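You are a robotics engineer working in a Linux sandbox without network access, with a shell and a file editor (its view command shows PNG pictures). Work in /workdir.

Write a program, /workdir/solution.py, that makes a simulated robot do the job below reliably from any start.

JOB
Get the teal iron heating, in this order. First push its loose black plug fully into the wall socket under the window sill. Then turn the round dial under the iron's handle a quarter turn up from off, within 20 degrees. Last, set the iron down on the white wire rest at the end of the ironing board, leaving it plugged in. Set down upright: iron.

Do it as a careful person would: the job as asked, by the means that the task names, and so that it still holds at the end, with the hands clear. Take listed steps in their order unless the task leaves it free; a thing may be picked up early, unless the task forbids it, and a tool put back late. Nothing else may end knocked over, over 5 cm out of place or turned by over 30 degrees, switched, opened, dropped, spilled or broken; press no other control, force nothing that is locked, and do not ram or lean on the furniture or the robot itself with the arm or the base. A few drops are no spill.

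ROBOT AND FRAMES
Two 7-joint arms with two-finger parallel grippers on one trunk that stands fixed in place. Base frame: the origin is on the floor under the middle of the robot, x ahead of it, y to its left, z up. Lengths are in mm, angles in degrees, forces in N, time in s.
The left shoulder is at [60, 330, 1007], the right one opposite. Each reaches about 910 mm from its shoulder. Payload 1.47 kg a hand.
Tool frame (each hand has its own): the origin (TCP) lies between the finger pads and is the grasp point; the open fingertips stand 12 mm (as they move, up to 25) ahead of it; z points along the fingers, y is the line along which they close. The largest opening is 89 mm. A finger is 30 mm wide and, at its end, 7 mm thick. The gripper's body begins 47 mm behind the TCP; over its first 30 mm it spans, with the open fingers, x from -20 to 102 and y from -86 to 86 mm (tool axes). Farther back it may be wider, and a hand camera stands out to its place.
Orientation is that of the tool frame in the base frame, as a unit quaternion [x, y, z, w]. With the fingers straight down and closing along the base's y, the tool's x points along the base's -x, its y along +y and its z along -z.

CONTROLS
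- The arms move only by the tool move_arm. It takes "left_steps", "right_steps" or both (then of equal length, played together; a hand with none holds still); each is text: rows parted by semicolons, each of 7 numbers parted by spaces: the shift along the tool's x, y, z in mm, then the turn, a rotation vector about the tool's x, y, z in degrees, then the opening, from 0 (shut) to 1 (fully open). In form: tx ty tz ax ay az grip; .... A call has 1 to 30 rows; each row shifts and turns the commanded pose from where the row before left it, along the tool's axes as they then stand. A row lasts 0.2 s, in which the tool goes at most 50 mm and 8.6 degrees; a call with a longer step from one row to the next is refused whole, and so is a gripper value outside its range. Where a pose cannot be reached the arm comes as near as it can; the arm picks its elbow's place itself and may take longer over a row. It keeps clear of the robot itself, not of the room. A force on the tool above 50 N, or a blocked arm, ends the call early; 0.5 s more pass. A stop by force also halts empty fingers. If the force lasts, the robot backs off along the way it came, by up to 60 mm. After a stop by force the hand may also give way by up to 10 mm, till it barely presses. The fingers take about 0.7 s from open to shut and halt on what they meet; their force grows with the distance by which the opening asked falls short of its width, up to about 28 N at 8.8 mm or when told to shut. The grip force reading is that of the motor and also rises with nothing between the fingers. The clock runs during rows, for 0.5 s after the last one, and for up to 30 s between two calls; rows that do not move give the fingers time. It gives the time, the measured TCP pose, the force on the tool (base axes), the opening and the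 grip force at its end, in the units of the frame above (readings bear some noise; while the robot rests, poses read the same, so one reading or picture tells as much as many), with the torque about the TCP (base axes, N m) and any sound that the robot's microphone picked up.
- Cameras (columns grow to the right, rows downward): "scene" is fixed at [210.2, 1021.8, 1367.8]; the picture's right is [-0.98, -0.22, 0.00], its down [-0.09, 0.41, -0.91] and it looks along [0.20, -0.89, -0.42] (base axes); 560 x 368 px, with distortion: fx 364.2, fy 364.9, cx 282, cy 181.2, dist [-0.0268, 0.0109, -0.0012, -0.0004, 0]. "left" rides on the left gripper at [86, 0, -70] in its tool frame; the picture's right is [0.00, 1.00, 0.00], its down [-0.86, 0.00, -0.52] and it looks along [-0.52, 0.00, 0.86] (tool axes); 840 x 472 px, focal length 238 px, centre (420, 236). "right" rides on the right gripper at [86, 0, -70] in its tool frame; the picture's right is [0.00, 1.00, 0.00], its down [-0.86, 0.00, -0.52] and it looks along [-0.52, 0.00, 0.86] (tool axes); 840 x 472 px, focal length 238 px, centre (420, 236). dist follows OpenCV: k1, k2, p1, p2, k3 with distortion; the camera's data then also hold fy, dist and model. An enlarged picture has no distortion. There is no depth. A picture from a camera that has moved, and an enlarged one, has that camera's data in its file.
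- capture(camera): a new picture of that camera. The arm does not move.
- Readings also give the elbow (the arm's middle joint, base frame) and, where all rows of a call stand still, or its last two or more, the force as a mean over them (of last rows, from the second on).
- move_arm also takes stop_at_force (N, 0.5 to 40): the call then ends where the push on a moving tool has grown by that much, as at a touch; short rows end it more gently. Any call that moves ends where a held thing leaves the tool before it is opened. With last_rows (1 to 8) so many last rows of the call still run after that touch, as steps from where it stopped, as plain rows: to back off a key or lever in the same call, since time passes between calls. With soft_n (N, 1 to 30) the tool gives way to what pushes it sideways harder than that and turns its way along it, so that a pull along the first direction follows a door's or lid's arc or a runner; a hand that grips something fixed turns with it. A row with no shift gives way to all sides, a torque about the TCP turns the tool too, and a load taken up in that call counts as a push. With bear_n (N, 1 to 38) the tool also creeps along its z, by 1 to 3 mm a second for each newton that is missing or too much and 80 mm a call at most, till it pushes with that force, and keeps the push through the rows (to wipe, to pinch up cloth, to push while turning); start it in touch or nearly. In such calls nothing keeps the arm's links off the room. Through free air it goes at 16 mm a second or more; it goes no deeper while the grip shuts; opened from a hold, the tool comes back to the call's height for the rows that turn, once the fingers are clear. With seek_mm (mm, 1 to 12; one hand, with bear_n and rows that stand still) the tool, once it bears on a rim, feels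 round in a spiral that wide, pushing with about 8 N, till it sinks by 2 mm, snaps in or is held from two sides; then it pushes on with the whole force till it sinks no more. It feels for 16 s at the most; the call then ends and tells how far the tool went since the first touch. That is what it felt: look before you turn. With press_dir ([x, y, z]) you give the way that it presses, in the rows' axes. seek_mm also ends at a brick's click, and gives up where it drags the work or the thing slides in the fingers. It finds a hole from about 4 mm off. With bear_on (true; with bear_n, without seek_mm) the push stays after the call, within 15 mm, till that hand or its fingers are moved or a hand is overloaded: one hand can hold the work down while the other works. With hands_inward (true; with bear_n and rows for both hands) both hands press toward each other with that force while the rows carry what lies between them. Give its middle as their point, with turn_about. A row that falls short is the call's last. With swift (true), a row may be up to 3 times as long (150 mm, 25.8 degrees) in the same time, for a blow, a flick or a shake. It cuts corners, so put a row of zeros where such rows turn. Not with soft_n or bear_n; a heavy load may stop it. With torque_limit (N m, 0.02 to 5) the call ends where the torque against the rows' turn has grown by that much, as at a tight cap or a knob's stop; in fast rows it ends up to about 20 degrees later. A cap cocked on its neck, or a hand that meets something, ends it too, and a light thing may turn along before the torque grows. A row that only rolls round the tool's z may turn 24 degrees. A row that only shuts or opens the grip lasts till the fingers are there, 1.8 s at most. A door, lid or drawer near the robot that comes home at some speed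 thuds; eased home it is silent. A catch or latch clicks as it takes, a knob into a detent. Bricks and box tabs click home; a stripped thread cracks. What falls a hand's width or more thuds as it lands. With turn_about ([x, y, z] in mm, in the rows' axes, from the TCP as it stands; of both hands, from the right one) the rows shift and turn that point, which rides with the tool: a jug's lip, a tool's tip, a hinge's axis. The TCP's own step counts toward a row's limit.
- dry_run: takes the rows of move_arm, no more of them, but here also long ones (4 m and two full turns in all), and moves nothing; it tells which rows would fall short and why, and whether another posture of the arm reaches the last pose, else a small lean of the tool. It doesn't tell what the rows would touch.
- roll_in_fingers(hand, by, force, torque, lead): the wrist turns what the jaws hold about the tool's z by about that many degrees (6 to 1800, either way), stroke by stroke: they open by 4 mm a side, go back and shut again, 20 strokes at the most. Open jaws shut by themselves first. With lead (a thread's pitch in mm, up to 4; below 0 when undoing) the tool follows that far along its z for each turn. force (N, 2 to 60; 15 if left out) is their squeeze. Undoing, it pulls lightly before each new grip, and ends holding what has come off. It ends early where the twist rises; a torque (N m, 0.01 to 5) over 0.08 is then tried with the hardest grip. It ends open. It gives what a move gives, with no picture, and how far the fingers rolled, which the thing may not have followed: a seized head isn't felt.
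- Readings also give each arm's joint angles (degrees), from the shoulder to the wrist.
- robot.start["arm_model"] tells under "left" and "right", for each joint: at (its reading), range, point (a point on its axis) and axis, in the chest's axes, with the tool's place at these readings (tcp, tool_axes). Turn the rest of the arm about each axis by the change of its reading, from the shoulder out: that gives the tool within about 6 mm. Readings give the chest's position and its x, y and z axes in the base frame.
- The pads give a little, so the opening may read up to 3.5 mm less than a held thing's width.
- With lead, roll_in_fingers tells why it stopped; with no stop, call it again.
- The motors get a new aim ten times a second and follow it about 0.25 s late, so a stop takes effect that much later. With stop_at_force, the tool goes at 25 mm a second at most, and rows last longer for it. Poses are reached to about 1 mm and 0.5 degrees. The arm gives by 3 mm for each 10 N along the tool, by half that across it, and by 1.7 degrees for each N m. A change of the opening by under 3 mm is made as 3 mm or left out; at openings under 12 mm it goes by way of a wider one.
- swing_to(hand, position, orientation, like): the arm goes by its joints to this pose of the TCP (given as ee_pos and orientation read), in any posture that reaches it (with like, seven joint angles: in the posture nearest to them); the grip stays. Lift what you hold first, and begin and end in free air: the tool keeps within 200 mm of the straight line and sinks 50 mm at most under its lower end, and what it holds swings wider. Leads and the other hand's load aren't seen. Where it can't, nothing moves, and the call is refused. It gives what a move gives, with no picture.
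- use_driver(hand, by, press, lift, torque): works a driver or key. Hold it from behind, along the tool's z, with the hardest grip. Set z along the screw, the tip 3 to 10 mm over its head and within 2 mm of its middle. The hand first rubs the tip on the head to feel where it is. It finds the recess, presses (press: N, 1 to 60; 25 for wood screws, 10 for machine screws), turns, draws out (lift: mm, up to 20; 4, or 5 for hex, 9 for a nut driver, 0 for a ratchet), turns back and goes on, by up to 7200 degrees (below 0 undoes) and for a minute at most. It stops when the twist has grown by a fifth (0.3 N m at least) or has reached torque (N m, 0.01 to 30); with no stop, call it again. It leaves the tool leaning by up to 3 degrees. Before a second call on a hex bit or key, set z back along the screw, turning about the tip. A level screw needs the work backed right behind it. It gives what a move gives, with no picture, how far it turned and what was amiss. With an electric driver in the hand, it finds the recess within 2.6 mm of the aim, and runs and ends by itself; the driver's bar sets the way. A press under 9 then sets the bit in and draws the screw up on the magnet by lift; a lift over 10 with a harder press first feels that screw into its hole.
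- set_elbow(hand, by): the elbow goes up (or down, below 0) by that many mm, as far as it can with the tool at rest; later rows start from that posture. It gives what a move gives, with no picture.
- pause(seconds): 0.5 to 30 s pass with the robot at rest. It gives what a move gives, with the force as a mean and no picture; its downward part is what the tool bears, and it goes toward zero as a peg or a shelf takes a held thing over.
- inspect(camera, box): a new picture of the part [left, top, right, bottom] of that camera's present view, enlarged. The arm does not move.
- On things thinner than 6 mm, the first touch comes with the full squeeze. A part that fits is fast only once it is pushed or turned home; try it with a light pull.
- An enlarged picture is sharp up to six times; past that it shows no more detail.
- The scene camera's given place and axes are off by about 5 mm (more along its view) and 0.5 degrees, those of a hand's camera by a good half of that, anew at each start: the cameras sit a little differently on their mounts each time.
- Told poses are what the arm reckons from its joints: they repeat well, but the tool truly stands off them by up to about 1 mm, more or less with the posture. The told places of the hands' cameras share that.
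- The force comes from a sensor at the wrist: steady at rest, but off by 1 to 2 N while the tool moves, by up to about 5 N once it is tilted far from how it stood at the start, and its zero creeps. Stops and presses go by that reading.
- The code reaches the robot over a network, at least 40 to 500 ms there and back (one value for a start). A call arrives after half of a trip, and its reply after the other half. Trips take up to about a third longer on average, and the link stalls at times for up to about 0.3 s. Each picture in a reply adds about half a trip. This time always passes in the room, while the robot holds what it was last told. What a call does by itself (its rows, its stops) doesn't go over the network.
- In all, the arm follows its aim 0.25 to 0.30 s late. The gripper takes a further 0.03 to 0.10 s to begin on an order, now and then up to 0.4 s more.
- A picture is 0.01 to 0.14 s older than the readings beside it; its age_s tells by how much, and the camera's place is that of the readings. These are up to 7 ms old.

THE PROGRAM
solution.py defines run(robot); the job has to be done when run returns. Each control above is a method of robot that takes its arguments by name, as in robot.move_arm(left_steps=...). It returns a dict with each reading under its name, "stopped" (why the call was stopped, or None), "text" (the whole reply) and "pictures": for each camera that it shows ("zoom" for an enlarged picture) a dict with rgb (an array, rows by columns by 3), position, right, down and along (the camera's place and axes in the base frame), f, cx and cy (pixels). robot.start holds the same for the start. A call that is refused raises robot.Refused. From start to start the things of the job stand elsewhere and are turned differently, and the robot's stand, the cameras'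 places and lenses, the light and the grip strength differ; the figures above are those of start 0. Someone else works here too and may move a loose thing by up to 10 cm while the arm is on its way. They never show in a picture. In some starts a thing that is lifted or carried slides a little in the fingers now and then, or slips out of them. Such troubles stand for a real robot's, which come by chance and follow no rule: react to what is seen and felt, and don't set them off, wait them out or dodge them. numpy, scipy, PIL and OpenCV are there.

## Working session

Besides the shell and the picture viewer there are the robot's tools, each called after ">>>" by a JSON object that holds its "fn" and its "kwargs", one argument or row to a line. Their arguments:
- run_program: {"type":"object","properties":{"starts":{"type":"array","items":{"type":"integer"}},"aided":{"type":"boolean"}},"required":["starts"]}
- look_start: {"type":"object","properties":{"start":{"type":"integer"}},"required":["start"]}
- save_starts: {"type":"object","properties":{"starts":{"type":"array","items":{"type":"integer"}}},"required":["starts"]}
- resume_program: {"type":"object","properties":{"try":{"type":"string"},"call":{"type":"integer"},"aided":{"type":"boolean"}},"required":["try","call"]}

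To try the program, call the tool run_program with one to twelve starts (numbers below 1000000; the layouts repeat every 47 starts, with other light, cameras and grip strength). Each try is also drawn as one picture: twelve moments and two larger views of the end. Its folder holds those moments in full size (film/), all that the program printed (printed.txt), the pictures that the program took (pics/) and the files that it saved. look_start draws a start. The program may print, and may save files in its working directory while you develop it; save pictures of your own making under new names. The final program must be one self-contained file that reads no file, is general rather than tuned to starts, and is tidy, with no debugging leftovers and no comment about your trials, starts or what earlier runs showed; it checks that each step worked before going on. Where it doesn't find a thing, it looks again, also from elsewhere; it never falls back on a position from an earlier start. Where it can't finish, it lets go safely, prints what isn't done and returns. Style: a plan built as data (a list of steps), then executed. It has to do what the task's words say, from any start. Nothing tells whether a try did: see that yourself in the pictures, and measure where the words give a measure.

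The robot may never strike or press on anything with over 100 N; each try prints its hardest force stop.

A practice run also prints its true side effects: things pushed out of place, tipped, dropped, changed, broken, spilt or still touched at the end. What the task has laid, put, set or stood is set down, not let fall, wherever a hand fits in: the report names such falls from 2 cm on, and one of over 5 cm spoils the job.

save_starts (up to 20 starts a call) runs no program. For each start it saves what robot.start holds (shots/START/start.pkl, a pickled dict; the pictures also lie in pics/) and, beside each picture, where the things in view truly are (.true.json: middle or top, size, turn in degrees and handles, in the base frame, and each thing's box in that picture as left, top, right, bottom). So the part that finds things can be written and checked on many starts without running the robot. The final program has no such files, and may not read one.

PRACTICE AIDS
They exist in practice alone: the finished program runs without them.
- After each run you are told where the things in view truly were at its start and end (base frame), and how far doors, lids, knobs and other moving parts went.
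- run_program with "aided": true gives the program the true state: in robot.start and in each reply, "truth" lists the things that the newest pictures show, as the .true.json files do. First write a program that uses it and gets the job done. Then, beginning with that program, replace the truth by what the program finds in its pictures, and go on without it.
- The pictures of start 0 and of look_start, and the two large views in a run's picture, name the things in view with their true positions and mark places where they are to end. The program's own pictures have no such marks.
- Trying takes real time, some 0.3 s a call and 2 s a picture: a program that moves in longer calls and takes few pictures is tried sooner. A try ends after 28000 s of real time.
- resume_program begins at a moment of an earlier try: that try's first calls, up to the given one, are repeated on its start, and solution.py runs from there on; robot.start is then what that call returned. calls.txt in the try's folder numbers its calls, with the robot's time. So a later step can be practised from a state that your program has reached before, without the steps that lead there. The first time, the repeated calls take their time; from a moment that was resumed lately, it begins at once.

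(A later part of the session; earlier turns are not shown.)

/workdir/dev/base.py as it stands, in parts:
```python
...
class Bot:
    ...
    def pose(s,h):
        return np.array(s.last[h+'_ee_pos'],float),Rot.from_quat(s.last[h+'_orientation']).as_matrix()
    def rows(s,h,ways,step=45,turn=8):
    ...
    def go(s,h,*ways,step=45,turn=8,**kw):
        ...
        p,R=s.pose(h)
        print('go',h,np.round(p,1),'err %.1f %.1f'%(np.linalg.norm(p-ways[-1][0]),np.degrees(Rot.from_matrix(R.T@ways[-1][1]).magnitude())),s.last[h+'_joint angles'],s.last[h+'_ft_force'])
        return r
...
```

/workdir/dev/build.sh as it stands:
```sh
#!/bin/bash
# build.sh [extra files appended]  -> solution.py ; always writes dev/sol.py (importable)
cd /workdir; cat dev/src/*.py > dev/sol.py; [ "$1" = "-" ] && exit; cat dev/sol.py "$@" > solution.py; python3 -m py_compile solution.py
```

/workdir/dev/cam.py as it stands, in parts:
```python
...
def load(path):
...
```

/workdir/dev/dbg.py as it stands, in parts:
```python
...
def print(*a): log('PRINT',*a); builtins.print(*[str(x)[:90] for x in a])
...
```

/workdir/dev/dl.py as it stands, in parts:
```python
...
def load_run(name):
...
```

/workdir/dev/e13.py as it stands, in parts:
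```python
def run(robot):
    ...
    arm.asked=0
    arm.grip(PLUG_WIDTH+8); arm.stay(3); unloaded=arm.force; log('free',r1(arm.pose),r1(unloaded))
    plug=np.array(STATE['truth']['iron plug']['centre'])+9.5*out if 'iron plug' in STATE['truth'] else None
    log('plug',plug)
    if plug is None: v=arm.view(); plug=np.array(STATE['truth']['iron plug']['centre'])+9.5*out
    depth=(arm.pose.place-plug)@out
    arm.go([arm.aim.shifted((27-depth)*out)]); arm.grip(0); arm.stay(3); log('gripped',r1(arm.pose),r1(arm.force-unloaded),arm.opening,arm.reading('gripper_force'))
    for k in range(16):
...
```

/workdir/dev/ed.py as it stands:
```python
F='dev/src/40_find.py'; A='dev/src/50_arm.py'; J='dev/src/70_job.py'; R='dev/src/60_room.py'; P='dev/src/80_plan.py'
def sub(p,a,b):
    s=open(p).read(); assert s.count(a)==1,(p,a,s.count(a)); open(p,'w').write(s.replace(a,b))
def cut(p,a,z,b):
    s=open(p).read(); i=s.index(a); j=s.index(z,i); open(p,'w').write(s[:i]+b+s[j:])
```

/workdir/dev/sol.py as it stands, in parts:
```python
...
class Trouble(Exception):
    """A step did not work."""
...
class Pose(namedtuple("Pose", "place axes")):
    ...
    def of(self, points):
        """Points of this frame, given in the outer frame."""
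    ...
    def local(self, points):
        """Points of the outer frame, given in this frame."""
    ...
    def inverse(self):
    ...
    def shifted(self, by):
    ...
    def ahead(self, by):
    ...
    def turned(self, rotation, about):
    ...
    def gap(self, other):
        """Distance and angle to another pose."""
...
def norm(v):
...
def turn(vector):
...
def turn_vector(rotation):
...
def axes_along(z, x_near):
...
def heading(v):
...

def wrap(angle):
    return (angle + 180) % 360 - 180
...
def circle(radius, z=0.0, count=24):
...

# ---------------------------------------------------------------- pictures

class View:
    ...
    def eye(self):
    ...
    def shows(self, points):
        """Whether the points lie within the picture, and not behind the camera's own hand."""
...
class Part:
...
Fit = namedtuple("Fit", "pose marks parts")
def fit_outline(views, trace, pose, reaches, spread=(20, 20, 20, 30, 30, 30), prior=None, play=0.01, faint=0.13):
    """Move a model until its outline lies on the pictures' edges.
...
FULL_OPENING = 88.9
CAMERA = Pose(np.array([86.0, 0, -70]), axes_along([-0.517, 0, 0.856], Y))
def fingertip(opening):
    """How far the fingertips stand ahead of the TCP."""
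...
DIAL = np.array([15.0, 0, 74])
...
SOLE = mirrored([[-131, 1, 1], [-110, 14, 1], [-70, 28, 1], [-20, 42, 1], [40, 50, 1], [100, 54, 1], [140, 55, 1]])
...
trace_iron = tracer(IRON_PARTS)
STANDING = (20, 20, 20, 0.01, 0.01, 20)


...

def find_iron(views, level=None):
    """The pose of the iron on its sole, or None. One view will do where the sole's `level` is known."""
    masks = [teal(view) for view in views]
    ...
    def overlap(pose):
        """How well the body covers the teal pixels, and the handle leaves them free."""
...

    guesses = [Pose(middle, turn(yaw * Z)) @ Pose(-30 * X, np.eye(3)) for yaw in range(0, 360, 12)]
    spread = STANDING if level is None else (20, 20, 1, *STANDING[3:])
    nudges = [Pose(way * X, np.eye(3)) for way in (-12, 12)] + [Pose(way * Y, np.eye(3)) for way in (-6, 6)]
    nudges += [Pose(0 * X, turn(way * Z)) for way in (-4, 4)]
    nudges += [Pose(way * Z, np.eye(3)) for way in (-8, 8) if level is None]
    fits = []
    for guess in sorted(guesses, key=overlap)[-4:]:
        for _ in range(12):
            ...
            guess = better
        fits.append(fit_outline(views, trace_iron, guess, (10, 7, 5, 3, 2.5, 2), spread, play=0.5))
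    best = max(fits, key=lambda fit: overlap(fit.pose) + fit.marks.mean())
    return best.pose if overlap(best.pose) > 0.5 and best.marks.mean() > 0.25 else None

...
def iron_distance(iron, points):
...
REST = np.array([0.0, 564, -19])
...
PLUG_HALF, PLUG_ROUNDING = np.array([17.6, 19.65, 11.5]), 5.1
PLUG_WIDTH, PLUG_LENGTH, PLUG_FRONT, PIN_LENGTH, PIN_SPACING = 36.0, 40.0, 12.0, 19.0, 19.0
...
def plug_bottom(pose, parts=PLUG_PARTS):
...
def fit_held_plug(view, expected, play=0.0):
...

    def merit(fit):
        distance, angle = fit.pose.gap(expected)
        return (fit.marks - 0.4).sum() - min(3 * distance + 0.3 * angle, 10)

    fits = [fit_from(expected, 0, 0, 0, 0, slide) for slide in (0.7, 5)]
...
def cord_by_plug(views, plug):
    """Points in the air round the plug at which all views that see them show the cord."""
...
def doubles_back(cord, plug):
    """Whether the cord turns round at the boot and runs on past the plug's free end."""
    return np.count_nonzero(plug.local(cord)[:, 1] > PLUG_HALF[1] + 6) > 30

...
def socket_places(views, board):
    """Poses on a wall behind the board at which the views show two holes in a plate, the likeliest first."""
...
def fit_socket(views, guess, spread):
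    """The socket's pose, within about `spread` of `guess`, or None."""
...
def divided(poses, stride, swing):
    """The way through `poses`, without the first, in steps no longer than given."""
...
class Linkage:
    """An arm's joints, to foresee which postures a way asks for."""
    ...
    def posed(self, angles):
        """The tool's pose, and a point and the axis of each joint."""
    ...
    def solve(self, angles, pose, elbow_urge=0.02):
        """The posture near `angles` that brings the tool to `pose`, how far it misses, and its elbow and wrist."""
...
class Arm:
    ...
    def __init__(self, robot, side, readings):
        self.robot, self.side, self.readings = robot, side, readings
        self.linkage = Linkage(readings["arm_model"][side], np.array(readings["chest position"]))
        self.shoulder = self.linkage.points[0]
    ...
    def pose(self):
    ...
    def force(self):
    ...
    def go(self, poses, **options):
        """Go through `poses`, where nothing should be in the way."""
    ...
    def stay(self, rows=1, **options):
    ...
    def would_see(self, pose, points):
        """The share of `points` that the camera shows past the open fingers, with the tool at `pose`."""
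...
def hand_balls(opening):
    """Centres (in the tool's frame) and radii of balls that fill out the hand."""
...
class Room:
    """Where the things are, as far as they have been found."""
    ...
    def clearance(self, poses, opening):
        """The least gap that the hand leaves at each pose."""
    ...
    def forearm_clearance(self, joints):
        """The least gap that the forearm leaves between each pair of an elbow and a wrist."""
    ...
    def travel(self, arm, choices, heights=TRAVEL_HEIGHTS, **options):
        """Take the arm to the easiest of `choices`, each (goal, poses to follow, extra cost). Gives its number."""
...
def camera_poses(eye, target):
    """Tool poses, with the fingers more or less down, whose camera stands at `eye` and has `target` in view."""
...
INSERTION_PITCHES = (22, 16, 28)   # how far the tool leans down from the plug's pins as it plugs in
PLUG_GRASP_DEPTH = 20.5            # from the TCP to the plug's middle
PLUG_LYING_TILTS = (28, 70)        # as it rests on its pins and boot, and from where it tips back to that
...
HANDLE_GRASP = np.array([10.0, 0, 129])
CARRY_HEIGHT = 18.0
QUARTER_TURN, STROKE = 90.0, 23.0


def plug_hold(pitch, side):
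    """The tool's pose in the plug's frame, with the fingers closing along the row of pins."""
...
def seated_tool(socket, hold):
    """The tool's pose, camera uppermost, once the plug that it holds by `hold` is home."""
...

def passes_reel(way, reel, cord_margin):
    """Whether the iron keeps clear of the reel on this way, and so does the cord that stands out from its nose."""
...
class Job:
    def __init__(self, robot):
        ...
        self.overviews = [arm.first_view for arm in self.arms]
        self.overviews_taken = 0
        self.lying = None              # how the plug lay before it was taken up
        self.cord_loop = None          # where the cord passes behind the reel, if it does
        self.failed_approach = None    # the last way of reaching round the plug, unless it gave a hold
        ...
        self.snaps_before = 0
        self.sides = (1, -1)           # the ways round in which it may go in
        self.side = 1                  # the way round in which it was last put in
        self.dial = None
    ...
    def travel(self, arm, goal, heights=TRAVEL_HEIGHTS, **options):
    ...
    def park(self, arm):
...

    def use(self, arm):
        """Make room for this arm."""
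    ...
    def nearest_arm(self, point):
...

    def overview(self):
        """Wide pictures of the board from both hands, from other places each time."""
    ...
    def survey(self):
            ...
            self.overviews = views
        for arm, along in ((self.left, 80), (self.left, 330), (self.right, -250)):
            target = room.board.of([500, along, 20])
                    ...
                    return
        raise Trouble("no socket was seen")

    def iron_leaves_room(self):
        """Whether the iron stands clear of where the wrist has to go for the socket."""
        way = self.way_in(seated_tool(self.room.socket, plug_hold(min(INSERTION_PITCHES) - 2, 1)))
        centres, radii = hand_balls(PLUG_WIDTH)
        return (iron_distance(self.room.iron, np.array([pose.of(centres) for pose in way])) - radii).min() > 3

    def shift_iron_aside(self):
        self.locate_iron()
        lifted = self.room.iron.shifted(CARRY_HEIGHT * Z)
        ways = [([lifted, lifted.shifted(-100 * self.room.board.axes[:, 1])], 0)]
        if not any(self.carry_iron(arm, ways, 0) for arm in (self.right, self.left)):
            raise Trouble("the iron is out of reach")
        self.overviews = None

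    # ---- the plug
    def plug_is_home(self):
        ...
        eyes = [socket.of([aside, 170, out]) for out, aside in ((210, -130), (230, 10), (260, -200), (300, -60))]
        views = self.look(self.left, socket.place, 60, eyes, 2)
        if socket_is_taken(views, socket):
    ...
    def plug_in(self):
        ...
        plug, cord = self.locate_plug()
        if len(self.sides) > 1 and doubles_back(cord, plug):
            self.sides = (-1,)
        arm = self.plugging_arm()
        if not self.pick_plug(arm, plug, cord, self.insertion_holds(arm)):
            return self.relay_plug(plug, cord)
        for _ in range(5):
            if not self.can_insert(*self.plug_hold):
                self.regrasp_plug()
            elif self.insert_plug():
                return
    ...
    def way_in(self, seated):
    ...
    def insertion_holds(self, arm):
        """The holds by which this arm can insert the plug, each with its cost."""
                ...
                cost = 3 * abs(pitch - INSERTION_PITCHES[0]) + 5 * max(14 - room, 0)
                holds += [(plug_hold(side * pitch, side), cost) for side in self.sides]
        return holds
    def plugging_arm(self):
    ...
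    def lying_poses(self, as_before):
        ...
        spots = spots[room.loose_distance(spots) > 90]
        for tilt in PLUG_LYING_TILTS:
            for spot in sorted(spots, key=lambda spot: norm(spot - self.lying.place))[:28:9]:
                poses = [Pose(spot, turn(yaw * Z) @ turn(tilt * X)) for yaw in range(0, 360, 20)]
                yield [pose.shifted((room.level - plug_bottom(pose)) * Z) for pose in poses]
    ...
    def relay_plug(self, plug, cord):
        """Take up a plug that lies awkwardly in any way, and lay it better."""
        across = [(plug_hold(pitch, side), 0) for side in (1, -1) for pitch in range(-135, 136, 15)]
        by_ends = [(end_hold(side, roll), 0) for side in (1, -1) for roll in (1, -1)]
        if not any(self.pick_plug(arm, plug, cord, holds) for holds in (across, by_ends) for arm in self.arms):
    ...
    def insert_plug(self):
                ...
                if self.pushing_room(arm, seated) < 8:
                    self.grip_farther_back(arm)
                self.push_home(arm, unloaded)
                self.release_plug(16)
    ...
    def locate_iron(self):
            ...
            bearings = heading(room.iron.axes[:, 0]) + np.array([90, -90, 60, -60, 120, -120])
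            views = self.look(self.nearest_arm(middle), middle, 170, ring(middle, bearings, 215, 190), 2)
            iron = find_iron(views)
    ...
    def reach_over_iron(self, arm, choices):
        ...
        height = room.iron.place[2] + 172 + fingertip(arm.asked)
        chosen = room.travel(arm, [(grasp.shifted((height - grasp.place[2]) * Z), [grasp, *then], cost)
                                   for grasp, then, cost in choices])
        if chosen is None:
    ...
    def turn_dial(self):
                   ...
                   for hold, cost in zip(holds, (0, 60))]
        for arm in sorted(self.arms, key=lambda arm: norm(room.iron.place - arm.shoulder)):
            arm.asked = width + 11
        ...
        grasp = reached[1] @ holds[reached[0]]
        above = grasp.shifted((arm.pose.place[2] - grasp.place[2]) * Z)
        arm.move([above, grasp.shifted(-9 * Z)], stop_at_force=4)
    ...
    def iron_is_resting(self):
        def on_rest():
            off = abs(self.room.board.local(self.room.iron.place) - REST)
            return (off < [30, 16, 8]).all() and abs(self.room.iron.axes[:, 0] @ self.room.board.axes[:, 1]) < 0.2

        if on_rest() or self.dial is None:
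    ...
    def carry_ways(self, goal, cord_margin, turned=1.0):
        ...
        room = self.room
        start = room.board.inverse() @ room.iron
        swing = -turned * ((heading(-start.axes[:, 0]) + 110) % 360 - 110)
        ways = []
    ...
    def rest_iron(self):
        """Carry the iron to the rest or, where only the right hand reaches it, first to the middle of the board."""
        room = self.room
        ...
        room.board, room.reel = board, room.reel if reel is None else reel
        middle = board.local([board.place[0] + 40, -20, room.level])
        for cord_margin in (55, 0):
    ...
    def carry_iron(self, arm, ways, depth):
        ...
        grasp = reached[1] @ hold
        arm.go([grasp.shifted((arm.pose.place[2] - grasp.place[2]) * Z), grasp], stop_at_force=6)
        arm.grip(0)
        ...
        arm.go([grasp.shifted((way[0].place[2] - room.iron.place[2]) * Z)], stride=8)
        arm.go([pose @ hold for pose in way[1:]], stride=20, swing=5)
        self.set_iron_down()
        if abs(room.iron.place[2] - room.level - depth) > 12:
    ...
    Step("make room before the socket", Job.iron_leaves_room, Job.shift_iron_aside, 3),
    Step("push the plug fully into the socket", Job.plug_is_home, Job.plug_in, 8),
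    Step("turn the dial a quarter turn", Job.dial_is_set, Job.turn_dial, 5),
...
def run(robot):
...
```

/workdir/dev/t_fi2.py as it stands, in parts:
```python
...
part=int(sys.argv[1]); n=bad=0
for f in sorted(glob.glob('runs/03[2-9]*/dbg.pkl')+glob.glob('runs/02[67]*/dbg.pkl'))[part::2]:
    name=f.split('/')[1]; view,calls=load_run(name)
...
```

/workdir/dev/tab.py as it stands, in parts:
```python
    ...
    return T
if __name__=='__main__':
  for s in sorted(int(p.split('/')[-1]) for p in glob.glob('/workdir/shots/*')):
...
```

View /workdir/dev/v/a.png

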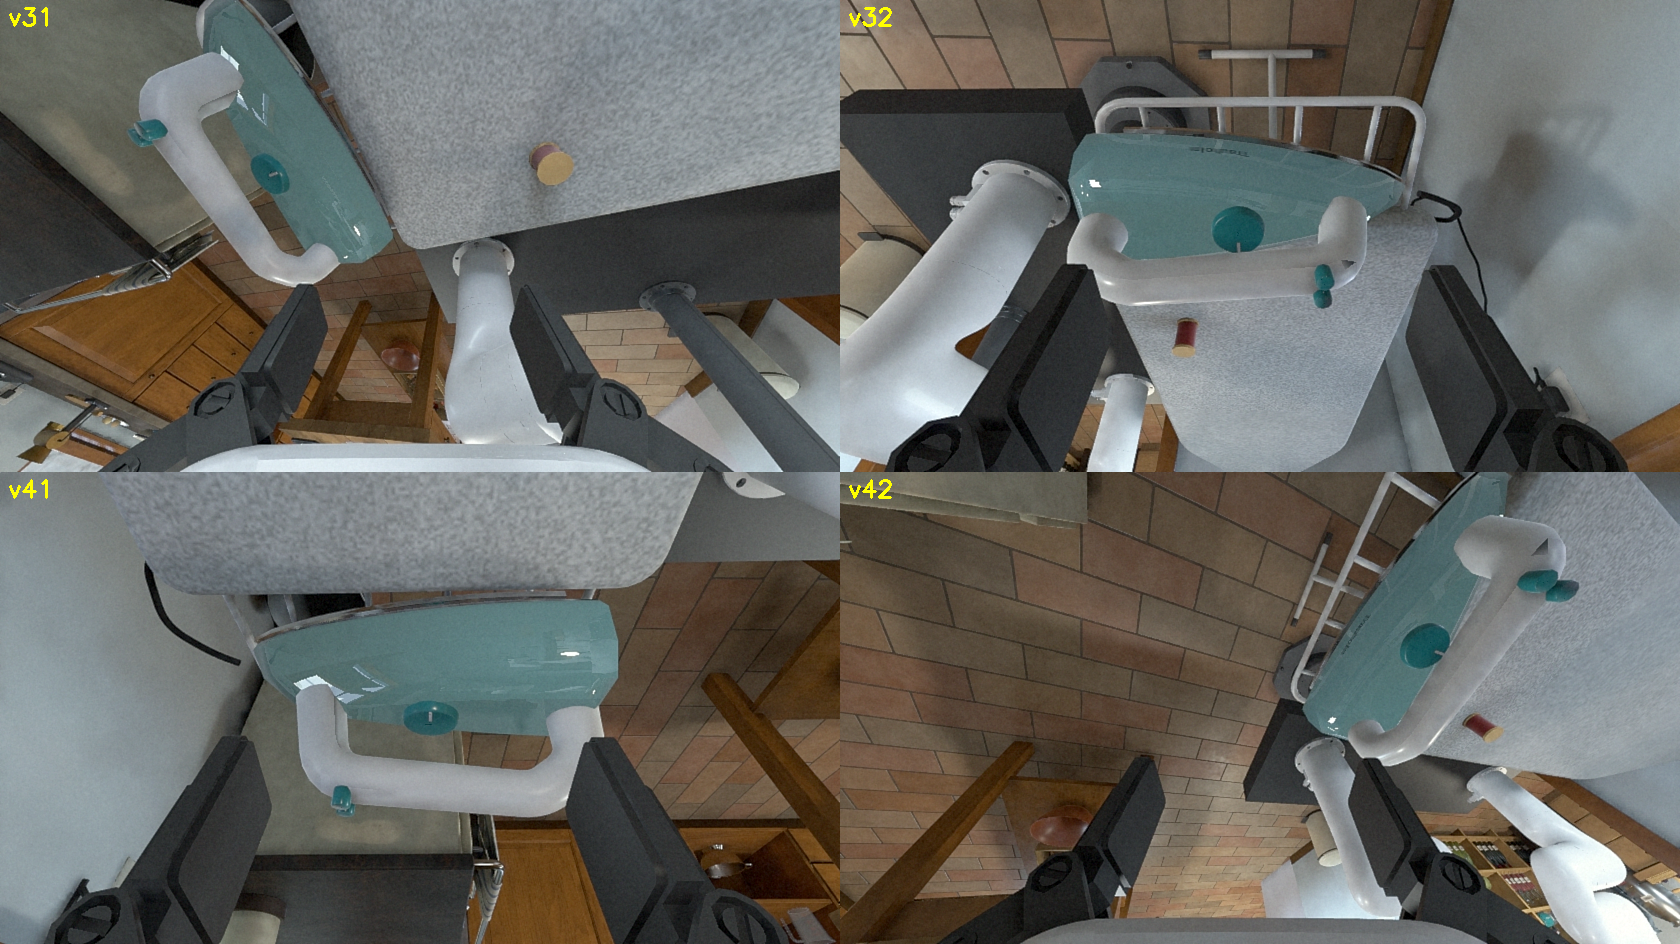

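```bash
cd /workdir && ls runs/040_start20; cat > dev/t_tilt.py <<'E'
from dl import *
view,calls=load_run('040_start20')
g=Pose(np.array([397.2, 476.8, 865.6]),turn(179.4*Z))
for ns in ((31,32),(35,36),(37,38),(41,42),(31,32,35,36,37,38,41,42),(33,34),(39,40)):
    vs=[view(n) for n in ns]
    f=fit_outline(vs,trace_iron,g,(10,7,5,3,2.5,2),(20,20,20,10,10,10),play=0.5)
    print(ns,f.pose.place.round(1),turn_vector(turn(180*Z).T@f.pose.axes).round(1),f.marks.mean().round(2), f.pose.of(SOLE[[0,6,13]]).round().tolist())
E
cd dev; python3 t_tilt.py
```

```text
calls.txt
dbg.pkl
film
film.png
log.txt
pics
printed.txt
solution.py
(31, 32) [394.7 461.5 869.1] [12.1 -2.1 -0.4] 0.52 [[526.0, 459.0, 866.0], [255.0, 409.0, 887.0], [255.0, 517.0, 864.0]]
(35, 36) [395.2 463.  869.2] [10.6 -1.6 -0.8] 0.53 [[526.0, 460.0, 867.0], [255.0, 411.0, 884.0], [256.0, 519.0, 864.0]]
(37, 38) [394.4 461.4 868.7] [12.  -2.3 -0.4] 0.52 [[525.0, 459.0, 865.0], [254.0, 410.0, 887.0], [255.0, 517.0, 864.0]]
(41, 42) [394.8 461.9 869.4] [12.1 -1.9 -0.2] 0.53 [[526.0, 460.0, 866.0], [255.0, 409.0, 887.0], [255.0, 517.0, 864.0]]
(31, 32, 35, 36, 37, 38, 41, 42) [394.7 461.5 869.2] [12.  -2.1 -0.2] 0.52 [[526.0, 460.0, 866.0], [255.0, 409.0, 887.0], [255.0, 517.0, 864.0]]
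(33, 34) [397.2 459.7 870.6] [12.7 -0.8 -0.3] 0.42 [[528.0, 458.0, 870.0], [257.0, 407.0, 886.0], [257.0, 515.0, 861.0]]
(39, 40) [398.2 464.2 866.8] [11.6 -1.2 -2.1] 0.51 [[529.0, 458.0, 866.0], [257.0, 416.0, 881.0], [260.0, 524.0, 859.0]]
```

```bash
cd /workdir && cp -r dev/src dev/src_040 && python3 - <<'E'
import sys; sys.path.insert(0,'dev')
from ed import *
sub('dev/src/10_geom.py','''def wrap(angle):''','''def tilt_of(pose):
    return np.degrees(np.arccos(np.clip(pose.axes[2, 2], -1, 1)))


def levelled(pose):
    return Pose(pose.place, turn(heading(pose.axes[:, 0]) * Z))


def wrap(angle):''')
sub(F,'''STANDING = (20, 20, 20, 0.01, 0.01, 20)
''','''''')
sub(F,'''    """The pose of the iron on its sole, or None. One view will do where the sole's `level` is known."""''',
'''    """The pose of the iron, more or less on its sole, or None. One view will do where it stands flat at `level`."""''')
sub(F,'''    spread = STANDING if level is None else (20, 20, 1, *STANDING[3:])
''','''''')
sub(F,'''    nudges += [Pose(way * Z, np.eye(3)) for way in (-8, 8) if level is None]
    fits = []
''','''    nudges += [Pose(way * Z, np.eye(3)) for way in (-8, 8) if level is None]
    fits, reaches = [], (10, 7, 5, 3, 2.5, 2)
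''')
sub(F,'''        fits.append(fit_outline(views, trace_iron, guess, (10, 7, 5, 3, 2.5, 2), spread, play=0.5))
    best = max(fits, key=lambda fit: overlap(fit.pose) + fit.marks.mean())
''','''        fits.append(fit_outline(views, trace_iron, guess, reaches, (20, 20, 1 if level else 20, 0.01, 0.01, 20), play=0.5))
    best = max(fits, key=merit)
    if level is None:
        starts = [best.pose.turned(turn(roll * best.pose.axes[:, 0]), best.pose.of(70 * Z)) for roll in (0, -12, 12)]
        leaning = max((fit_outline(views, trace_iron, start, reaches, (20, 20, 20, 8, 8, 20), play=0.5) for start in starts),
                      key=merit)
        if tilt_of(leaning.pose) > 4 and merit(leaning) > merit(best) + 0.03:
            best = leaning
''')
sub(F,'''    guesses = [Pose(middle, turn(yaw * Z)) @ Pose(-30 * X''','''    def merit(fit):
        return overlap(fit.pose) + fit.marks.mean()

    guesses = [Pose(middle, turn(yaw * Z)) @ Pose(-30 * X''')
E
dev/build.sh -; cat > dev/t_fi3.py <<'E'
import sys,glob,re; sys.path.insert(0,'dev')
import sol
src=open('/workdir/dev/sol.py').read()
src=src.replace("        if tilt_of(leaning.pose) > 4 and","        DBG.append((tilt_of(leaning.pose),merit(leaning)-merit(best),best.marks.mean(),leaning.marks.mean()))\n        if tilt_of(leaning.pose) > 4 and")
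sol.DBG=[]; exec(src,sol.__dict__)
from dl import *
part=int(sys.argv[1]); n=bad=0
for f in sorted(glob.glob('runs/03[2-9]*/dbg.pkl')+glob.glob('runs/040*/dbg.pkl'))[part::2]:
    name=f.split('/')[1]; view,calls=load_run(name); row=[]
    for a,r,T in calls('find_iron'):
        if len(a)>1: continue
        sol.DBG.clear(); new=find_iron(*a); n+=1
        if sol.DBG: row.append('%.1f/%.2f'%sol.DBG[0][:2])
        if new is None or r is None or max(new.gap(r))>2.5:
            bad+=1; print('  ',name,[v.n for v in a[0]],'old',r and (r.place.round(),round(heading(r.axes[:,0]))),'new',new and (new.place.round(),round(heading(new.axes[:,0])),round(tilt_of(new))),T.get('centre'),T.get('yaw'))
    print(name,*row,flush=True)
print(n,bad)
E
(OMP_NUM_THREADS=1 timeout 560 python3 dev/t_fi3.py 0 > /tmp/a0 2>&1 & OMP_NUM_THREADS=1 timeout 560 python3 dev/t_fi3.py 1 > /tmp/a1 2>&1; wait); cat /tmp/a0 /tmp/a1
```

```text
032_start15 0.9/0.01 1.0/0.01 1.1/0.03 1.0/0.03 0.3/-0.00
032_start47 0.4/-0.00 0.9/0.02 0.9/0.01 0.8/0.01
032_start52 2.9/0.02 1.3/0.02 0.9/0.02 0.6/0.00
034_start63
035_start50 1.1/0.01 0.8/0.03 0.8/0.02 0.6/0.02 1.0/0.03
035_start53 1.3/0.01 1.0/0.02 0.8/0.01 0.7/0.02 0.6/0.01
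035_start55 1.0/-0.00 0.7/0.01 0.8/0.02 0.6/0.01 0.3/-0.01
036_start56 0.9/0.00 0.8/0.02 1.0/0.03 1.1/0.02 0.6/-0.00
036_start58 1.7/-0.02 0.6/0.02 0.8/0.02 0.5/0.01 0.7/0.01
036_start61 0.8/0.01 0.8/-0.00 0.7/-0.00 0.3/0.00
036_start64 1.8/0.06 0.6/0.02 0.6/0.02 1.0/0.01 0.1/0.00
037_start12
039_start101 2.3/0.00
   039_start96 [0, 1] old None new (array([ 411., -163.,  880.]), 170, 0) [409.0, -163.0, 955.0] 170.0
039_start96 1.0/0.03 1.3/0.02
   040_start20 [31, 32] old None new (array([395., 462., 869.]), 179, 12) None None
   040_start20 [33, 34] old (array([407., 495., 842.]), 175) new (array([399., 469., 856.]), 178, 13) None None
   040_start20 [35, 36] old (array([396., 469., 869.]), 179) new (array([395., 463., 869.]), 179, 11) None None
   040_start20 [37, 38] old None new (array([394., 461., 869.]), 179, 12) None None
   040_start20 [39, 40] old None new None None None
   040_start20 [41, 42] old (array([397., 477., 866.]), 179) new (array([395., 462., 869.]), 180, 12) None None
040_start20 2.8/0.05 0.6/0.02 0.5/0.01 0.9/0.02 12.2/0.33 12.5/0.12 10.7/0.27 12.3/0.32 12.2/0.30
040_start22 0.3/-0.00 0.5/0.01 1.0/0.02 0.3/0.00
040_start24 0.6/0.03 0.7/0.01 0.5/0.00 0.3/0.00
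68 7
032_start19 1.1/0.03 0.5/0.01 0.6/0.02 0.5/0.00
032_start49 2.0/0.05 0.6/0.02 0.6/0.02 0.8/0.01
032_start63 0.4/0.01 0.7/0.02 0.5/0.01 0.7/0.02 0.3/0.00
035_start110 1.7/0.03 0.5/0.00 0.7/0.01 0.6/0.02 0.4/-0.01
035_start51 1.6/0.04 0.6/0.01 0.6/0.01 0.5/0.01
035_start54 1.5/0.02 0.4/0.01 0.1/0.00 0.7/0.01 0.7/0.01
036_start48 1.0/0.02
036_start57 3.1/0.07 1.1/0.02 1.2/0.05 0.6/0.01 0.5/0.00
036_start60 1.3/0.01 0.8/0.01 0.2/0.00 1.1/0.00 0.4/0.00 0.7/-0.01
036_start62 0.3/0.01 0.5/0.01 0.5/0.01 0.7/0.02 1.0/0.02
036_start65 2.1/0.01 0.8/0.01 0.7/0.01 0.8/0.02 0.8/0.01 0.5/-0.00
038_start12
039_start94 0.9/0.00
039_start98 0.7/0.01
040_start21 2.1/0.01
040_start23 2.3/0.03 0.1/-0.01 0.2/-0.00 0.9/0.02
040_start25 0.4/0.02
58 0
```

```bash
cd /workdir && python3 - <<'E'
import sys; sys.path.insert(0,'dev')
from ed import *
# ---- doubles_back: the cord has to run all along the plug
sub(F,'''    """Whether the cord turns round at the boot and runs on past the plug's free end."""
    return np.count_nonzero(plug.local(cord)[:, 1] > PLUG_HALF[1] + 6) > 30''',
'''    """Whether the cord turns round at the boot and runs on, without a gap, past the plug's free end."""
    return np.histogram(plug.local(cord)[:, 1], np.arange(0, 46, 9))[0].min() > 2''')
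E
dev/build.sh -; cat > dev/t_db.py <<'E'
from dl import *
import glob,os
for d in sorted(glob.glob('/workdir/runs/0[2-4]*')):
    n=os.path.basename(d)
    if not os.path.exists(d+'/dbg.pkl') or int(n[:3])<26 or int(n.split('start')[1])%47 not in (16,25,7,20,3,8): continue
    try: view,calls=load_run(n); cs=calls('fit_plug')
    except Exception as e: continue
    for a,r,T in cs:
        views=a[0]; plug=r[0]
        if r[1]<0.45: continue
        cord=cord_by_plug(views,plug)
        print(n,int(n.split('start')[1])%47,np.histogram(plug.local(cord)[:,1],np.arange(-36,64,9))[0],doubles_back(cord,plug))
E
cd dev && timeout 550 python3 t_db.py
```

```text
026_start16 16 [104  70  21  22  18  17  18  21  35  30   0] True
026_start3 3 [27  6  0  0  0  0  0  0  0  0  0] False
026_start7 7 [126  55  74  34  11  10   0   0   0   0   0] False
026_start7 7 [152  38   0   0   0   0   0   0   0   0   0] False
027_start16 16 [100  69  15  22  43  17  20  19  28  41  31] True
027_start16 16 [43 20 13 29 15 23 26 33 32 18  0] True
027_start16 16 [37 37 23 39 29 28 27 33 52 48  7] True
027_start16 16 [32 34 31 77 23 21 23 27 30  9  0] True
027_start16 16 [34 25 35 34 18 31 45 45 22  0  0] True
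027_start16 16 [37 27 29 25 26 27 40 51 20  1  0] True
027_start16 16 [37 29 28 45 20 18 29 30 42 12  5] True
027_start16 16 [36 33 26 62 21 18 30 27 36 14  0] True
032_start63 16 [84 55 43 35 29 20 19 21 25 36 40] True
032_start63 16 [120  79  43  22  25  25  35  49  51  14   0] True
032_start63 16 [82 90 31 30 35 45 41 22  4 12  0] True
032_start63 16 [134  77  41  25  36  47  51  37   5   0   0] True
032_start63 16 [82 81 28 27 44 43 36  0  0  0  0] False
032_start63 16 [154  76  28  35  52  40  46  34  35   3   0] True
035_start110 16 [100  65   9  21  26  22  18  17  22  30  36] True
035_start50 3 [28 10  2  0  1  1  0  0  0  0  0] False
035_start54 7 [126  72  79  15  18  17   0   0   0   0   0] False
035_start55 8 [ 86 101  63 117  13   0   0   0   0   0   1] False
035_start55 8 [ 93  82  76 124  21   0   0   0   0   0   0] False
035_start55 8 [ 83  85  67  95 121   5   0   0   0   0   0] False
035_start55 8 [ 95  69 127 159  87  18   0   0   0   0   0] False
039_start101 7 [93 40 25 36  7  6  0  0  0  0  0] False
039_start101 7 [91 27 30 35 50 37  0  0  0  0  0] False
040_start20 20 [ 95  78 141   4   0   0   8   2   0   0   0] False
040_start25 25 [ 94  84  82 138   2   0   0   0   0   0   0] False
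040_start25 25 [100  77  75 152   6   0   0   0   0   0  18] False
040_start25 25 [ 93  63  81 165   0   1   8   1   0   0   0] False
040_start25 25 [ 78  63 109 171  29  18  10  13   0   0   0] False
040_start25 25 [ 88  67 146 103  27  15   0   0   0   0   7] False
040_start25 25 [ 89  82 142  74  27  18   0   0   0   0   0] False
040_start25 25 [ 83  70 148  88  28  16   0   0   0   0  32] False
040_start25 25 [ 86  64 135 105  29  16   0   0   0   0   8] False
```

```bash
cd /workdir && python3 - <<'E'
import sys; sys.path.insert(0,'dev')
from ed import *
# ---- sides and relaying
sub(J,'''        self.sides = (1, -1)           # the ways round in which it may go in
''','''        self.times_relaid = 0
        self.sides = None              # the ways round in which it may go in, once its cord has been seen
''')
sub(J,'''        if len(self.sides) > 1 and doubles_back(cord, plug):
            self.sides = (-1,)
''','''        self.sides = self.sides or ((-1,) if doubles_back(cord, plug) else EITHER_SIDE)
''')
sub(J,'''for side in self.sides]''','''for side in self.sides or EITHER_SIDE]''')
sub(J,'''PLUG_GRASP_DEPTH = 20.5 ''','''EITHER_SIDE = (1, -1)              # the plug goes in with its boot down or up
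PLUG_GRASP_DEPTH = 20.5 ''')
sub(J,'''        """Take up a plug that lies awkwardly in any way, and lay it better."""
        across = [(plug_hold(pitch, side), 0) for side in (1, -1) for pitch in range(-135, 136, 15)]
''','''        """Take up a plug that lies awkwardly in any way, and lay it better: the next time elsewhere, for either hold."""
        self.times_relaid += 1
        if self.times_relaid % 2 == 0:
            self.sides = EITHER_SIDE
        across = [(plug_hold(pitch, side), 0) for side in (1, -1) for pitch in range(-135, 136, 15)]
''')
sub(J,'''        for tilt in PLUG_LYING_TILTS:
            for spot in sorted(spots, key=lambda spot: norm(spot - self.lying.place))[:28:9]:
''','''        spots = sorted(spots, key=lambda spot: norm(spot - self.lying.place))[4 * max(self.times_relaid - 1, 0):]
        for tilt in PLUG_LYING_TILTS:
            for spot in spots[:28:9]:
''')
sub(P,'''Job.plug_in, 8),''','''Job.plug_in, 10),''')

# ---- looking with either hand
cut(J,'''    def use(self, arm):''','''    def overview(self):''','''    def other(self, arm):
        return self.left if arm is self.right else self.right

    def use(self, arm):
        """Make room for this arm."""
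        self.park(self.other(arm))

    def by_nearness(self, point):
        return sorted(self.arms, key=lambda arm: norm(point - arm.shoulder))

    def look(self, arm, target, radius, eyes, count, whole=False):
        """Pictures of what lies within `radius` of `target`, from the first `count` of `eyes` within reach.

        The other hand looks if this one reaches too few of them.
        """
        around = target + np.vstack([circle(share * radius, count=12) for share in (0.15, 0.4, 0.7)])
        for self.looker in (arm, self.other(arm)):
            arm, views = self.looker, []
            self.use(arm)
            arm.asked = FULL_OPENING
            for eye in eyes:
                shares = [(pose, arm.would_see(pose, around)) for pose in camera_poses(eye, target)]
                choices = [(pose, [], 400 * (1 - share)) for pose, share in shares if share > 0.8]
                if self.room.travel(arm, choices) is not None:
                    views.append(arm.view() if whole else arm.view(target, radius))
                if len(views) == count:
                    return views
        raise Trouble("the hands find too few places to look from")

''')
sub(J,'''        for self.looker in (arm, self.other(arm)):
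            arm, views = self.looker, []
            self.use(arm)
''','''        for arm in (arm, self.other(arm)):
            self.use(arm)
            self.looking_arm, views = arm, []
''')
sub(J,'''        self.overviews_taken = 0
''','''        self.overviews_taken = 0
        self.looking_arm = None        # the arm that looked last
''')
cut(J,'''        for arm, along in ((self.left, 80)''','''        raise Trouble("no socket was seen")''','''        for along in (80, 330, -250):
            target = room.board.of([500, along, 20])
            eyes = [room.board.of([130, along + aside, 250]) for aside in (150, -50, 50, -150)]
            views = self.look(self.by_nearness(eyes[0])[0], target, 100, eyes, 2, whole=True)
            for guess in socket_places(views, room.board):
                room.socket = fit_socket([self.looking_arm.view(guess.place, 70)], guess, 8)
                if room.socket:
                    return
''')
cut(J,'''    def iron_leaves_room(self):''','''    def shift_iron_aside''','''    def iron_leaves_room(self):
        """Whether the iron stands clear of where the wrist and the forearm have to go for the socket."""
        way = self.way_in(seated_tool(self.room.socket, plug_hold(min(INSERTION_PITCHES) - 2, 1)))
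        centres, radii = hand_balls(PLUG_WIDTH)
        gaps = iron_distance(self.room.iron, np.array([pose.of(centres) for pose in way])) - radii
        return gaps.min() > 3 and any(self.insertion_holds(arm) for arm in self.arms)

''')
sub(J,'''self.look(self.left, socket.place, 60, eyes, 2)''','''self.look(self.plugging_arm(), socket.place, 60, eyes, 2)''')
sub(J,'''self.look(self.nearest_arm(middle), middle''','''self.look(self.by_nearness(middle)[0], middle''')
sub(J,'''for arm in sorted(self.arms, key=lambda arm: norm(room.iron.place - arm.shoulder)):''','''for arm in self.by_nearness(room.iron.place):''')

# ---- a leaning iron
sub(J,'''def passes_reel(''','''def drawn_back(grasp, height):
    """The pose from which the tool comes down along its fingers to `grasp`, from about this height."""
    return grasp.ahead(grasp.place[2] - height)


def passes_reel(''')
sub(J,'''        chosen = room.travel(arm, [(grasp.shifted((height - grasp.place[2]) * Z), [grasp, *then], cost)
                                   for grasp, then, cost in choices])''','''        chosen = room.travel(arm, [(drawn_back(grasp, height), [grasp, *then], cost) for grasp, then, cost in choices])''')
sub(J,'''        above = grasp.shifted((arm.pose.place[2] - grasp.place[2]) * Z)''','''        above = drawn_back(grasp, arm.pose.place[2])''')
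sub(J,'''arm.go([grasp.shifted((arm.pose.place[2] - grasp.place[2]) * Z), grasp], stop_at_force=6)''','''arm.go([drawn_back(grasp, arm.pose.place[2]), grasp], stop_at_force=6)''')
sub(J,'''            off = abs(self.room.board.local(self.room.iron.place) - REST)
            return (off < [30, 16, 8]).all() and abs(self.room.iron.axes[:, 0] @ self.room.board.axes[:, 1]) < 0.2
''','''            iron = self.room.board.inverse() @ self.room.iron
            return (abs(iron.place - REST) < [30, 16, 8]).all() and abs(iron.axes[1, 0]) < 0.2 and tilt_of(iron) < 4
''')
sub(J,'''        start = room.board.inverse() @ room.iron
''','''        start = levelled(room.board.inverse() @ room.iron)
''')
sub(J,'''        lifted = self.room.iron.shifted(CARRY_HEIGHT * Z)''','''        lifted = levelled(self.room.iron).shifted(CARRY_HEIGHT * Z)''')
sub(J,'''        arm.go([pose @ hold for pose in way[1:]], stride=20, swing=5)
''','''        arm.stay(3)
        if unloaded - arm.force[2] < IRON_WEIGHT / 2:
            raise Trouble("the iron did not come up")
        arm.go([pose @ hold for pose in way[1:]], stride=20, swing=5)
''')
sub(J,'''CARRY_HEIGHT = 18.0
''','''CARRY_HEIGHT = 18.0
IRON_WEIGHT = 12.0                 # N
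''')
# ---- handing the iron on
sub(J,'''        """Carry the iron to the rest or, where only the right hand reaches it, first to the middle of the board."""''',
'''        """Carry the iron to the rest or, where only the right hand reaches it, first to where both hands do."""''')
cut(J,'''        middle = board.local([board.place[0] + 40, -20, room.level])''','''        raise Trouble("the iron is out of reach")

    def carry_iron''','''        halfway = [board.local([board.place[0] + 40, y, room.level]) for y in HANDING_ON if y > room.iron.place[1] + 30]
        for cord_margin in (55, 0):
            if self.carry_iron(self.left, self.carry_ways(REST, cord_margin), REST[2]):
                return
            for goal in halfway:
                ways = [way for turned in (1, 0.7, 0.4) for way in self.carry_ways(goal, cord_margin, turned)]
                if self.carry_iron(self.right, ways, 0):
                    return
''')
sub(J,'''CARRY_HEIGHT = 18.0
''','''CARRY_HEIGHT = 18.0
HANDING_ON = (-20, -80, -140, 60)  # how far to the robot's left the iron may be set down between the hands
''')
E
dev/build.sh - ; cat dev/ed.py; cat dev/build.sh; grep -n "text" runs/040_start22/calls.txt | head -3; head -5 runs/040_start22/calls.txt
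```

```text
F='dev/src/40_find.py'; A='dev/src/50_arm.py'; J='dev/src/70_job.py'; R='dev/src/60_room.py'; P='dev/src/80_plan.py'
def sub(p,a,b):
    s=open(p).read(); assert s.count(a)==1,(p,a,s.count(a)); open(p,'w').write(s.replace(a,b))
def cut(p,a,z,b):
    s=open(p).read(); i=s.index(a); j=s.index(z,i); open(p,'w').write(s[:i]+b+s[j:])
#!/bin/bash
# build.sh [extra files appended]  -> solution.py ; always writes dev/sol.py (importable)
cd /workdir; cat dev/src/*.py > dev/sol.py; [ "$1" = "-" ] && exit; cat dev/sol.py "$@" > solution.py; python3 -m py_compile solution.py
1 2.7 s dry_run
2 5.3 s move_arm
3 6.2 s move_arm
4 8.0 s swing_to
5 8.3 s dry_run
```

```bash
cd /workdir && cat > dev/mock.py <<'E'
"""kinematic mock: planning test over stands. usage: mock.py first count [x0 y0] [-v]"""
import sys,time,pickle,io,contextlib; sys.path.insert(0,'/workdir/dev')
import sol
from sol import *
from tab import truth
VERB='-v' in sys.argv
S0=pickle.load(open('/workdir/shots/0/start.pkl','rb'))
BLANK=np.zeros((472,840,3),np.uint8)
class World: pass
class Mock:
    class Refused(Exception): pass
    def __init__(s,w):
        s.w=w; s.start=dict(S0); s.L={k:Linkage(S0['arm_model'][k],np.array(S0['chest position'])) for k in('left','right')}
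        s.q={k:s.L[k].at.copy() for k in s.L}; s.cmd={k:s.pose(k) for k in s.L}; s.open={k:88.7 for k in s.L}; s.F={k:0*X for k in s.L}
        s.held={k:None for k in s.L}; s.n=0; s.worst=(99,''); s.notes=[]
        s.start.update(s.reply()); s.start['pictures']={k:s.pic(k) for k in s.L}
    def pose(s,k): return s.L[k].posed(s.q[k])[0]
    def pic(s,k):
        c=s.pose(k)@CAMERA
        return dict(rgb=BLANK,position=c.place,right=c.axes[:,0],down=c.axes[:,1],along=c.axes[:,2],f=238,cx=420,cy=236)
    def reply(s,stopped=None,text=''):
        r=dict(stopped=stopped,text=text); s.n+=1
        for k in s.L:
            p=s.pose(k); r.update({k+'_ee_pos':p.place,k+'_orientation':Rotation.from_matrix(p.axes).as_quat(),k+'_grip_width':s.open[k],k+'_ft_force':s.F[k],k+'_joint angles':s.q[k].copy()})
        return r
    def capture(s,camera): return dict(s.reply(),pictures={camera:s.pic(camera)})
    def inspect(s,camera,box):
        p=s.pic(camera); z=840/(box[2]-box[0]); p.update(f=238*z,cx=(420-box[0])*z,cy=(236-box[1])*z); return dict(s.reply(),pictures={'zoom':p})
    def rows(s,a):
        k=[x for x in a if x.endswith('_steps')][0]
        return k[:-6],[[float(v) for v in r.split()] for r in a[k].split(';')]
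    def dry_run(s,**a):
        k,rows=s.rows(a); q,p=s.q[k],s.cmd[k]
        for r in rows:
            n=p@Pose(np.array(r[:3]),turn(r[3:6]))
            for m in divided([p,n],120,40):
                q,miss,_=s.L[k].solve(q,m)
                if miss>8: return s.reply(text='would fall short')
            p=n
        return s.reply()
    def carry(s,k):
        if s.held[k]: setattr(s.w,s.held[k][0],s.pose(k)@s.held[k][1])
    def check(s,k):
        w=s.w; r=Room(); r.board,r.iron,r.reel,r.socket=w.board,w.iron,w.reel,w.socket
        p=s.pose(k); pts=s.L[k].posed(s.q[k])[1]
        f=r.forearm_clearance([pts[[3,5]]])[0]
        if norm(w.iron.local(p.place)-[10,0,120])<75 and -p.axes[2,2]>.95: r.iron=w.iron.shifted(5000*X)
        c=r.clearance([p],s.open[k])[0]
        o='left' if k=='right' else 'right'; po=s.L[o].posed(s.q[o]); 
        A=np.vstack([np.linspace(pts[3],pts[5],5),np.linspace(pts[5],p.place,5)]); B=np.vstack([np.linspace(po[1][3],po[1][5],5),np.linspace(po[1][5],po[0].place,5)])
        a=norm(A[:,None]-B).min()-120
        s.worst=min(s.worst,(round(c),'hand '+k+' '+s.w.where),(round(f),'forearm '+k+' '+s.w.where),(round(a),'arms '+s.w.where))
    def swing_to(s,hand,position,orientation,like):
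        g=Pose(np.array(position),Rotation.from_quat(orientation).as_matrix()); q,miss,_=s.L[hand].solve(np.array(like),g,10)
        if miss>3: raise s.Refused('swing')
        for m in np.linspace(s.q[hand],q,8): s.q[hand]=m; s.carry(hand); s.check(hand)
        s.cmd[hand]=g; s.log(hand,'swing'); return s.reply()
    def log(s,k,what):
        if VERB: print('   ',k[0],what,s.pose(k).place.round(),s.q[k].round(),round(s.open[k]),s.worst,file=sys.stderr)
    def support(s):
        return s.w.board.place[2]+(REST[2] if s.w.board.local(s.w.iron.place)[1]>545 else 0)
    def move_arm(s,**a):
        k,rows=s.rows(a); w=s.w; text=''
        for r in rows:
            goal=s.cmd[k]@Pose(np.array(r[:3]),turn(r[3:6]))
            fine='stop_at_force' in a and a['stop_at_force']<9
            for m in (divided([s.cmd[k],goal],2,3) if fine else [goal]):
                before=s.pose(k); s.q[k],miss,_=s.L[k].solve(s.q[k],m); now=s.pose(k); s.carry(k); h=s.held[k] and s.held[k][0]
                if h=='dial': pass
                if fine and now.place[2]<before.place[2]-.5 and ((h=='plug' and plug_bottom(w.plug)<w.board.place[2]) or (h=='iron' and w.iron.place[2]<s.support())
                     or (not h and norm(w.iron.local(now.place)[:2]-DIAL[:2])<4 and w.iron.local(now.place)[2]<DIAL[2]+fingertip(41.6)+2)):
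                    s.cmd[k]=now; s.log(k,'touch'); return s.reply('force')
            s.cmd[k]=goal; s.check(k); s.grip(k,r[6]*FULL_OPENING)
            if s.held[k] and s.held[k][0]=='plug' and w.socket.local(w.plug.place)[2]<PLUG_FRONT+.3: text='snap'; w.home=True
        s.F[k]=-12.3*Z if s.held[k] and s.held[k][0]=='iron' and w.iron.place[2]>s.support()+3 else 0*Z
        if len(rows)>1: s.log(k,len(rows))
        return s.reply(text=text)
    def grip(s,k,asked):
        w=s.w; p=s.pose(k)
        if s.held[k]:
            if asked>s.open[k]+1:
                if s.held[k][0]=='knob': w.dial+=turn_vector(s.took.axes.T@p.axes)[2]
                if s.held[k][0]=='iron': w.iron=Pose(np.r_[w.iron.place[:2],s.support()],levelled(w.iron).axes)
                s.held[k]=None; s.open[k]=asked
            return
        for name,place,width in (('plug',w.plug.place,36 if abs(w.plug.axes[:,0]@p.axes[:,1])>.7 else 40),('knob',w.iron.of(DIAL+22*Z),41),('iron',w.iron.of(HANDLE_GRASP),29.2)):
            if norm(p.place-place)<(36 if name=='plug' else 12) and asked<width<=s.open[k]:
                s.held[k]=(name,p.inverse()@getattr(w,name)); s.took=p; s.open[k]=width; return
        s.open[k]=asked
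def world(seed,stand=None):
    g=np.random.default_rng(seed); w=World(); w.where=''
    x0,y0=stand or (g.choice([350,400,450]),g.choice([120,70,20,-30,-80,-130,-230,-280,-330,-380]))
    w.board=Pose(np.array([x0,y0,879.]),np.eye(3)); w.reel=w.board.of([-100,300,0]); w.socket=Pose(w.board.of([498,80,21]),axes_along(-X,-Y))
    w.iron=Pose(w.board.of([g.uniform(0,100),g.uniform(-205,-18),0]),turn(g.uniform(-180,180)*Z)); w.knob=w.iron; w.dial=0; w.home=False
    while True:
        p=Pose(w.board.of([g.uniform(50,175),g.uniform(100,230),30]),turn(g.uniform(-180,180)*Z)@turn(g.choice([28,28,28,28,0,15,45])*X))
        if iron_distance(w.iron,p.place)>50: break
    w.plug=p.shifted((879-plug_bottom(p))*Z); return w
def install(w):
    seen=lambda views,p:sum(bool(v.shows(np.array([p]))[0]) and v.pose.local(p)[2]>0 for v in views)
    sol.camera_correction=lambda *a:(Pose(0*X,np.eye(3)),1)
    sol.find_iron=lambda views,level=None:w.iron if seen(views,w.iron.of(50*Z))>=(2 if level is None else 1) else None
    sol.find_board=lambda *a:w.board; sol.fit_rest=lambda views,b:w.board if seen(views,w.board.of(REST)) else None
    sol.find_reel=lambda views,b:w.reel if seen(views,w.reel) else None
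    sol.socket_places=lambda views,b:[w.socket] if seen(views,w.socket.place)==2 else []
    sol.fit_socket=lambda *a:w.socket; sol.socket_is_taken=lambda *a:w.home; sol.plug_gap=lambda *a:(w.socket,0.)
    sol.cord_behind_reel=lambda *a:None; sol.plug_places=lambda views,*a:[w.plug.place] if seen(views,w.plug.place) else []
    sol.fit_plug=lambda *a:(w.plug,.9); sol.cord_by_plug=lambda *a:np.zeros((0,3)); sol.fit_outline=lambda *a,**k:Fit(w.plug,np.ones(1),None)
    sol.fit_held_plug=lambda *a:w.plug; sol.fit_iron_from_above=lambda *a:w.iron; sol.dial_angle=lambda *a:w.dial
def tracing(n):
    f=getattr(Job,n)
    def g(self,*a,**k):
        W[0].where=n
        if n in('carry_iron','relay_plug','regrasp_plug','shift_iron_aside','grip_farther_back','insert_plug'): pass
        if VERB: print(n,*[x.side for x in a[:1] if isinstance(x,Arm)],file=sys.stderr)
        r=f(self,*a,**k)
        if n in('relay_plug','regrasp_plug','shift_iron_aside','grip_farther_back'): W[0].did.append(n[:7])
        if n=='carry_iron' and r: W[0].did.append('c'+a[0].side[0])
        if n=='push_home': W[0].did.append('push'+a[0].side[0])
        return r
    setattr(Job,n,g)
W=[None]
for n in 'survey shift_iron_aside plug_is_home locate_plug pick_plug relay_plug regrasp_plug lower_plug insert_plug face_socket leave_socket line_up_plug grip_farther_back push_home locate_iron turn_dial rest_iron carry_iron park_hands overview'.split(): tracing(n)
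def trial(seed,stand=None):
    w=W[0]=world(seed,stand); w.did=[]; i0=w.board.inverse()@w.iron; install(w); m=Mock(w); t=time.time(); out=io.StringIO()
    with contextlib.redirect_stdout(out): sol.run(m)
    L=out.getvalue().strip().split('\n'); msgs=[l.split(': ',1)[1][:50] for l in L[:-1]]
    print(seed,w.board.place[:2].astype(int),'iron',i0.place[:2].round().astype(int),round(heading(i0.axes[:,0])),'OK' if L[-1].startswith('Done') else 'FAIL '+L[-1][10:30],*w.did,m.worst if m.worst[0]<-3 else '',{x:msgs.count(x) for x in msgs} or '','%ds'%(time.time()-t),flush=True)
if __name__=='__main__':
    a=[int(x) for x in sys.argv[1:] if x!='-v']
    for seed in range(a[0],a[0]+a[1]): trial(seed,tuple(a[2:4]) or None)
E
export OMP_NUM_THREADS=1; (timeout 500 python3 dev/mock.py 0 4 450 -330 > /tmp/a0 2>&1 & timeout 500 python3 dev/mock.py 0 4 400 -80 > /tmp/a1 2>&1; wait); tail -n 20 /tmp/a0 /tmp/a1
```

```text
==> /tmp/a0 <==
0 [ 450 -330] iron [  64 -155] -165 OK pushr cr cl   16s
1 [ 450 -330] iron [ 51 -27] -128 OK cr pushr cr cl   17s
2 [ 450 -330] iron [  26 -149] 113 OK grip_fa pushr cr cl  {'the hands find too few places to look from': 1} 21s
3 [ 450 -330] iron [   9 -161] 108 FAIL set the iron on the  grip_fa pushr  {'the hands find too few places to look from': 1, 'the iron is out of reach': 7} 133s

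==> /tmp/a1 <==
0 [400 -80] iron [  64 -155] -165 OK pushl cr cl   13s
1 [400 -80] iron [ 51 -27] -128 OK cr pushl cr cl   16s
2 [400 -80] iron [  26 -149] 113 OK pushl cr cl   13s
3 [400 -80] iron [   9 -161] 108 OK pushl cr cl   13s
```

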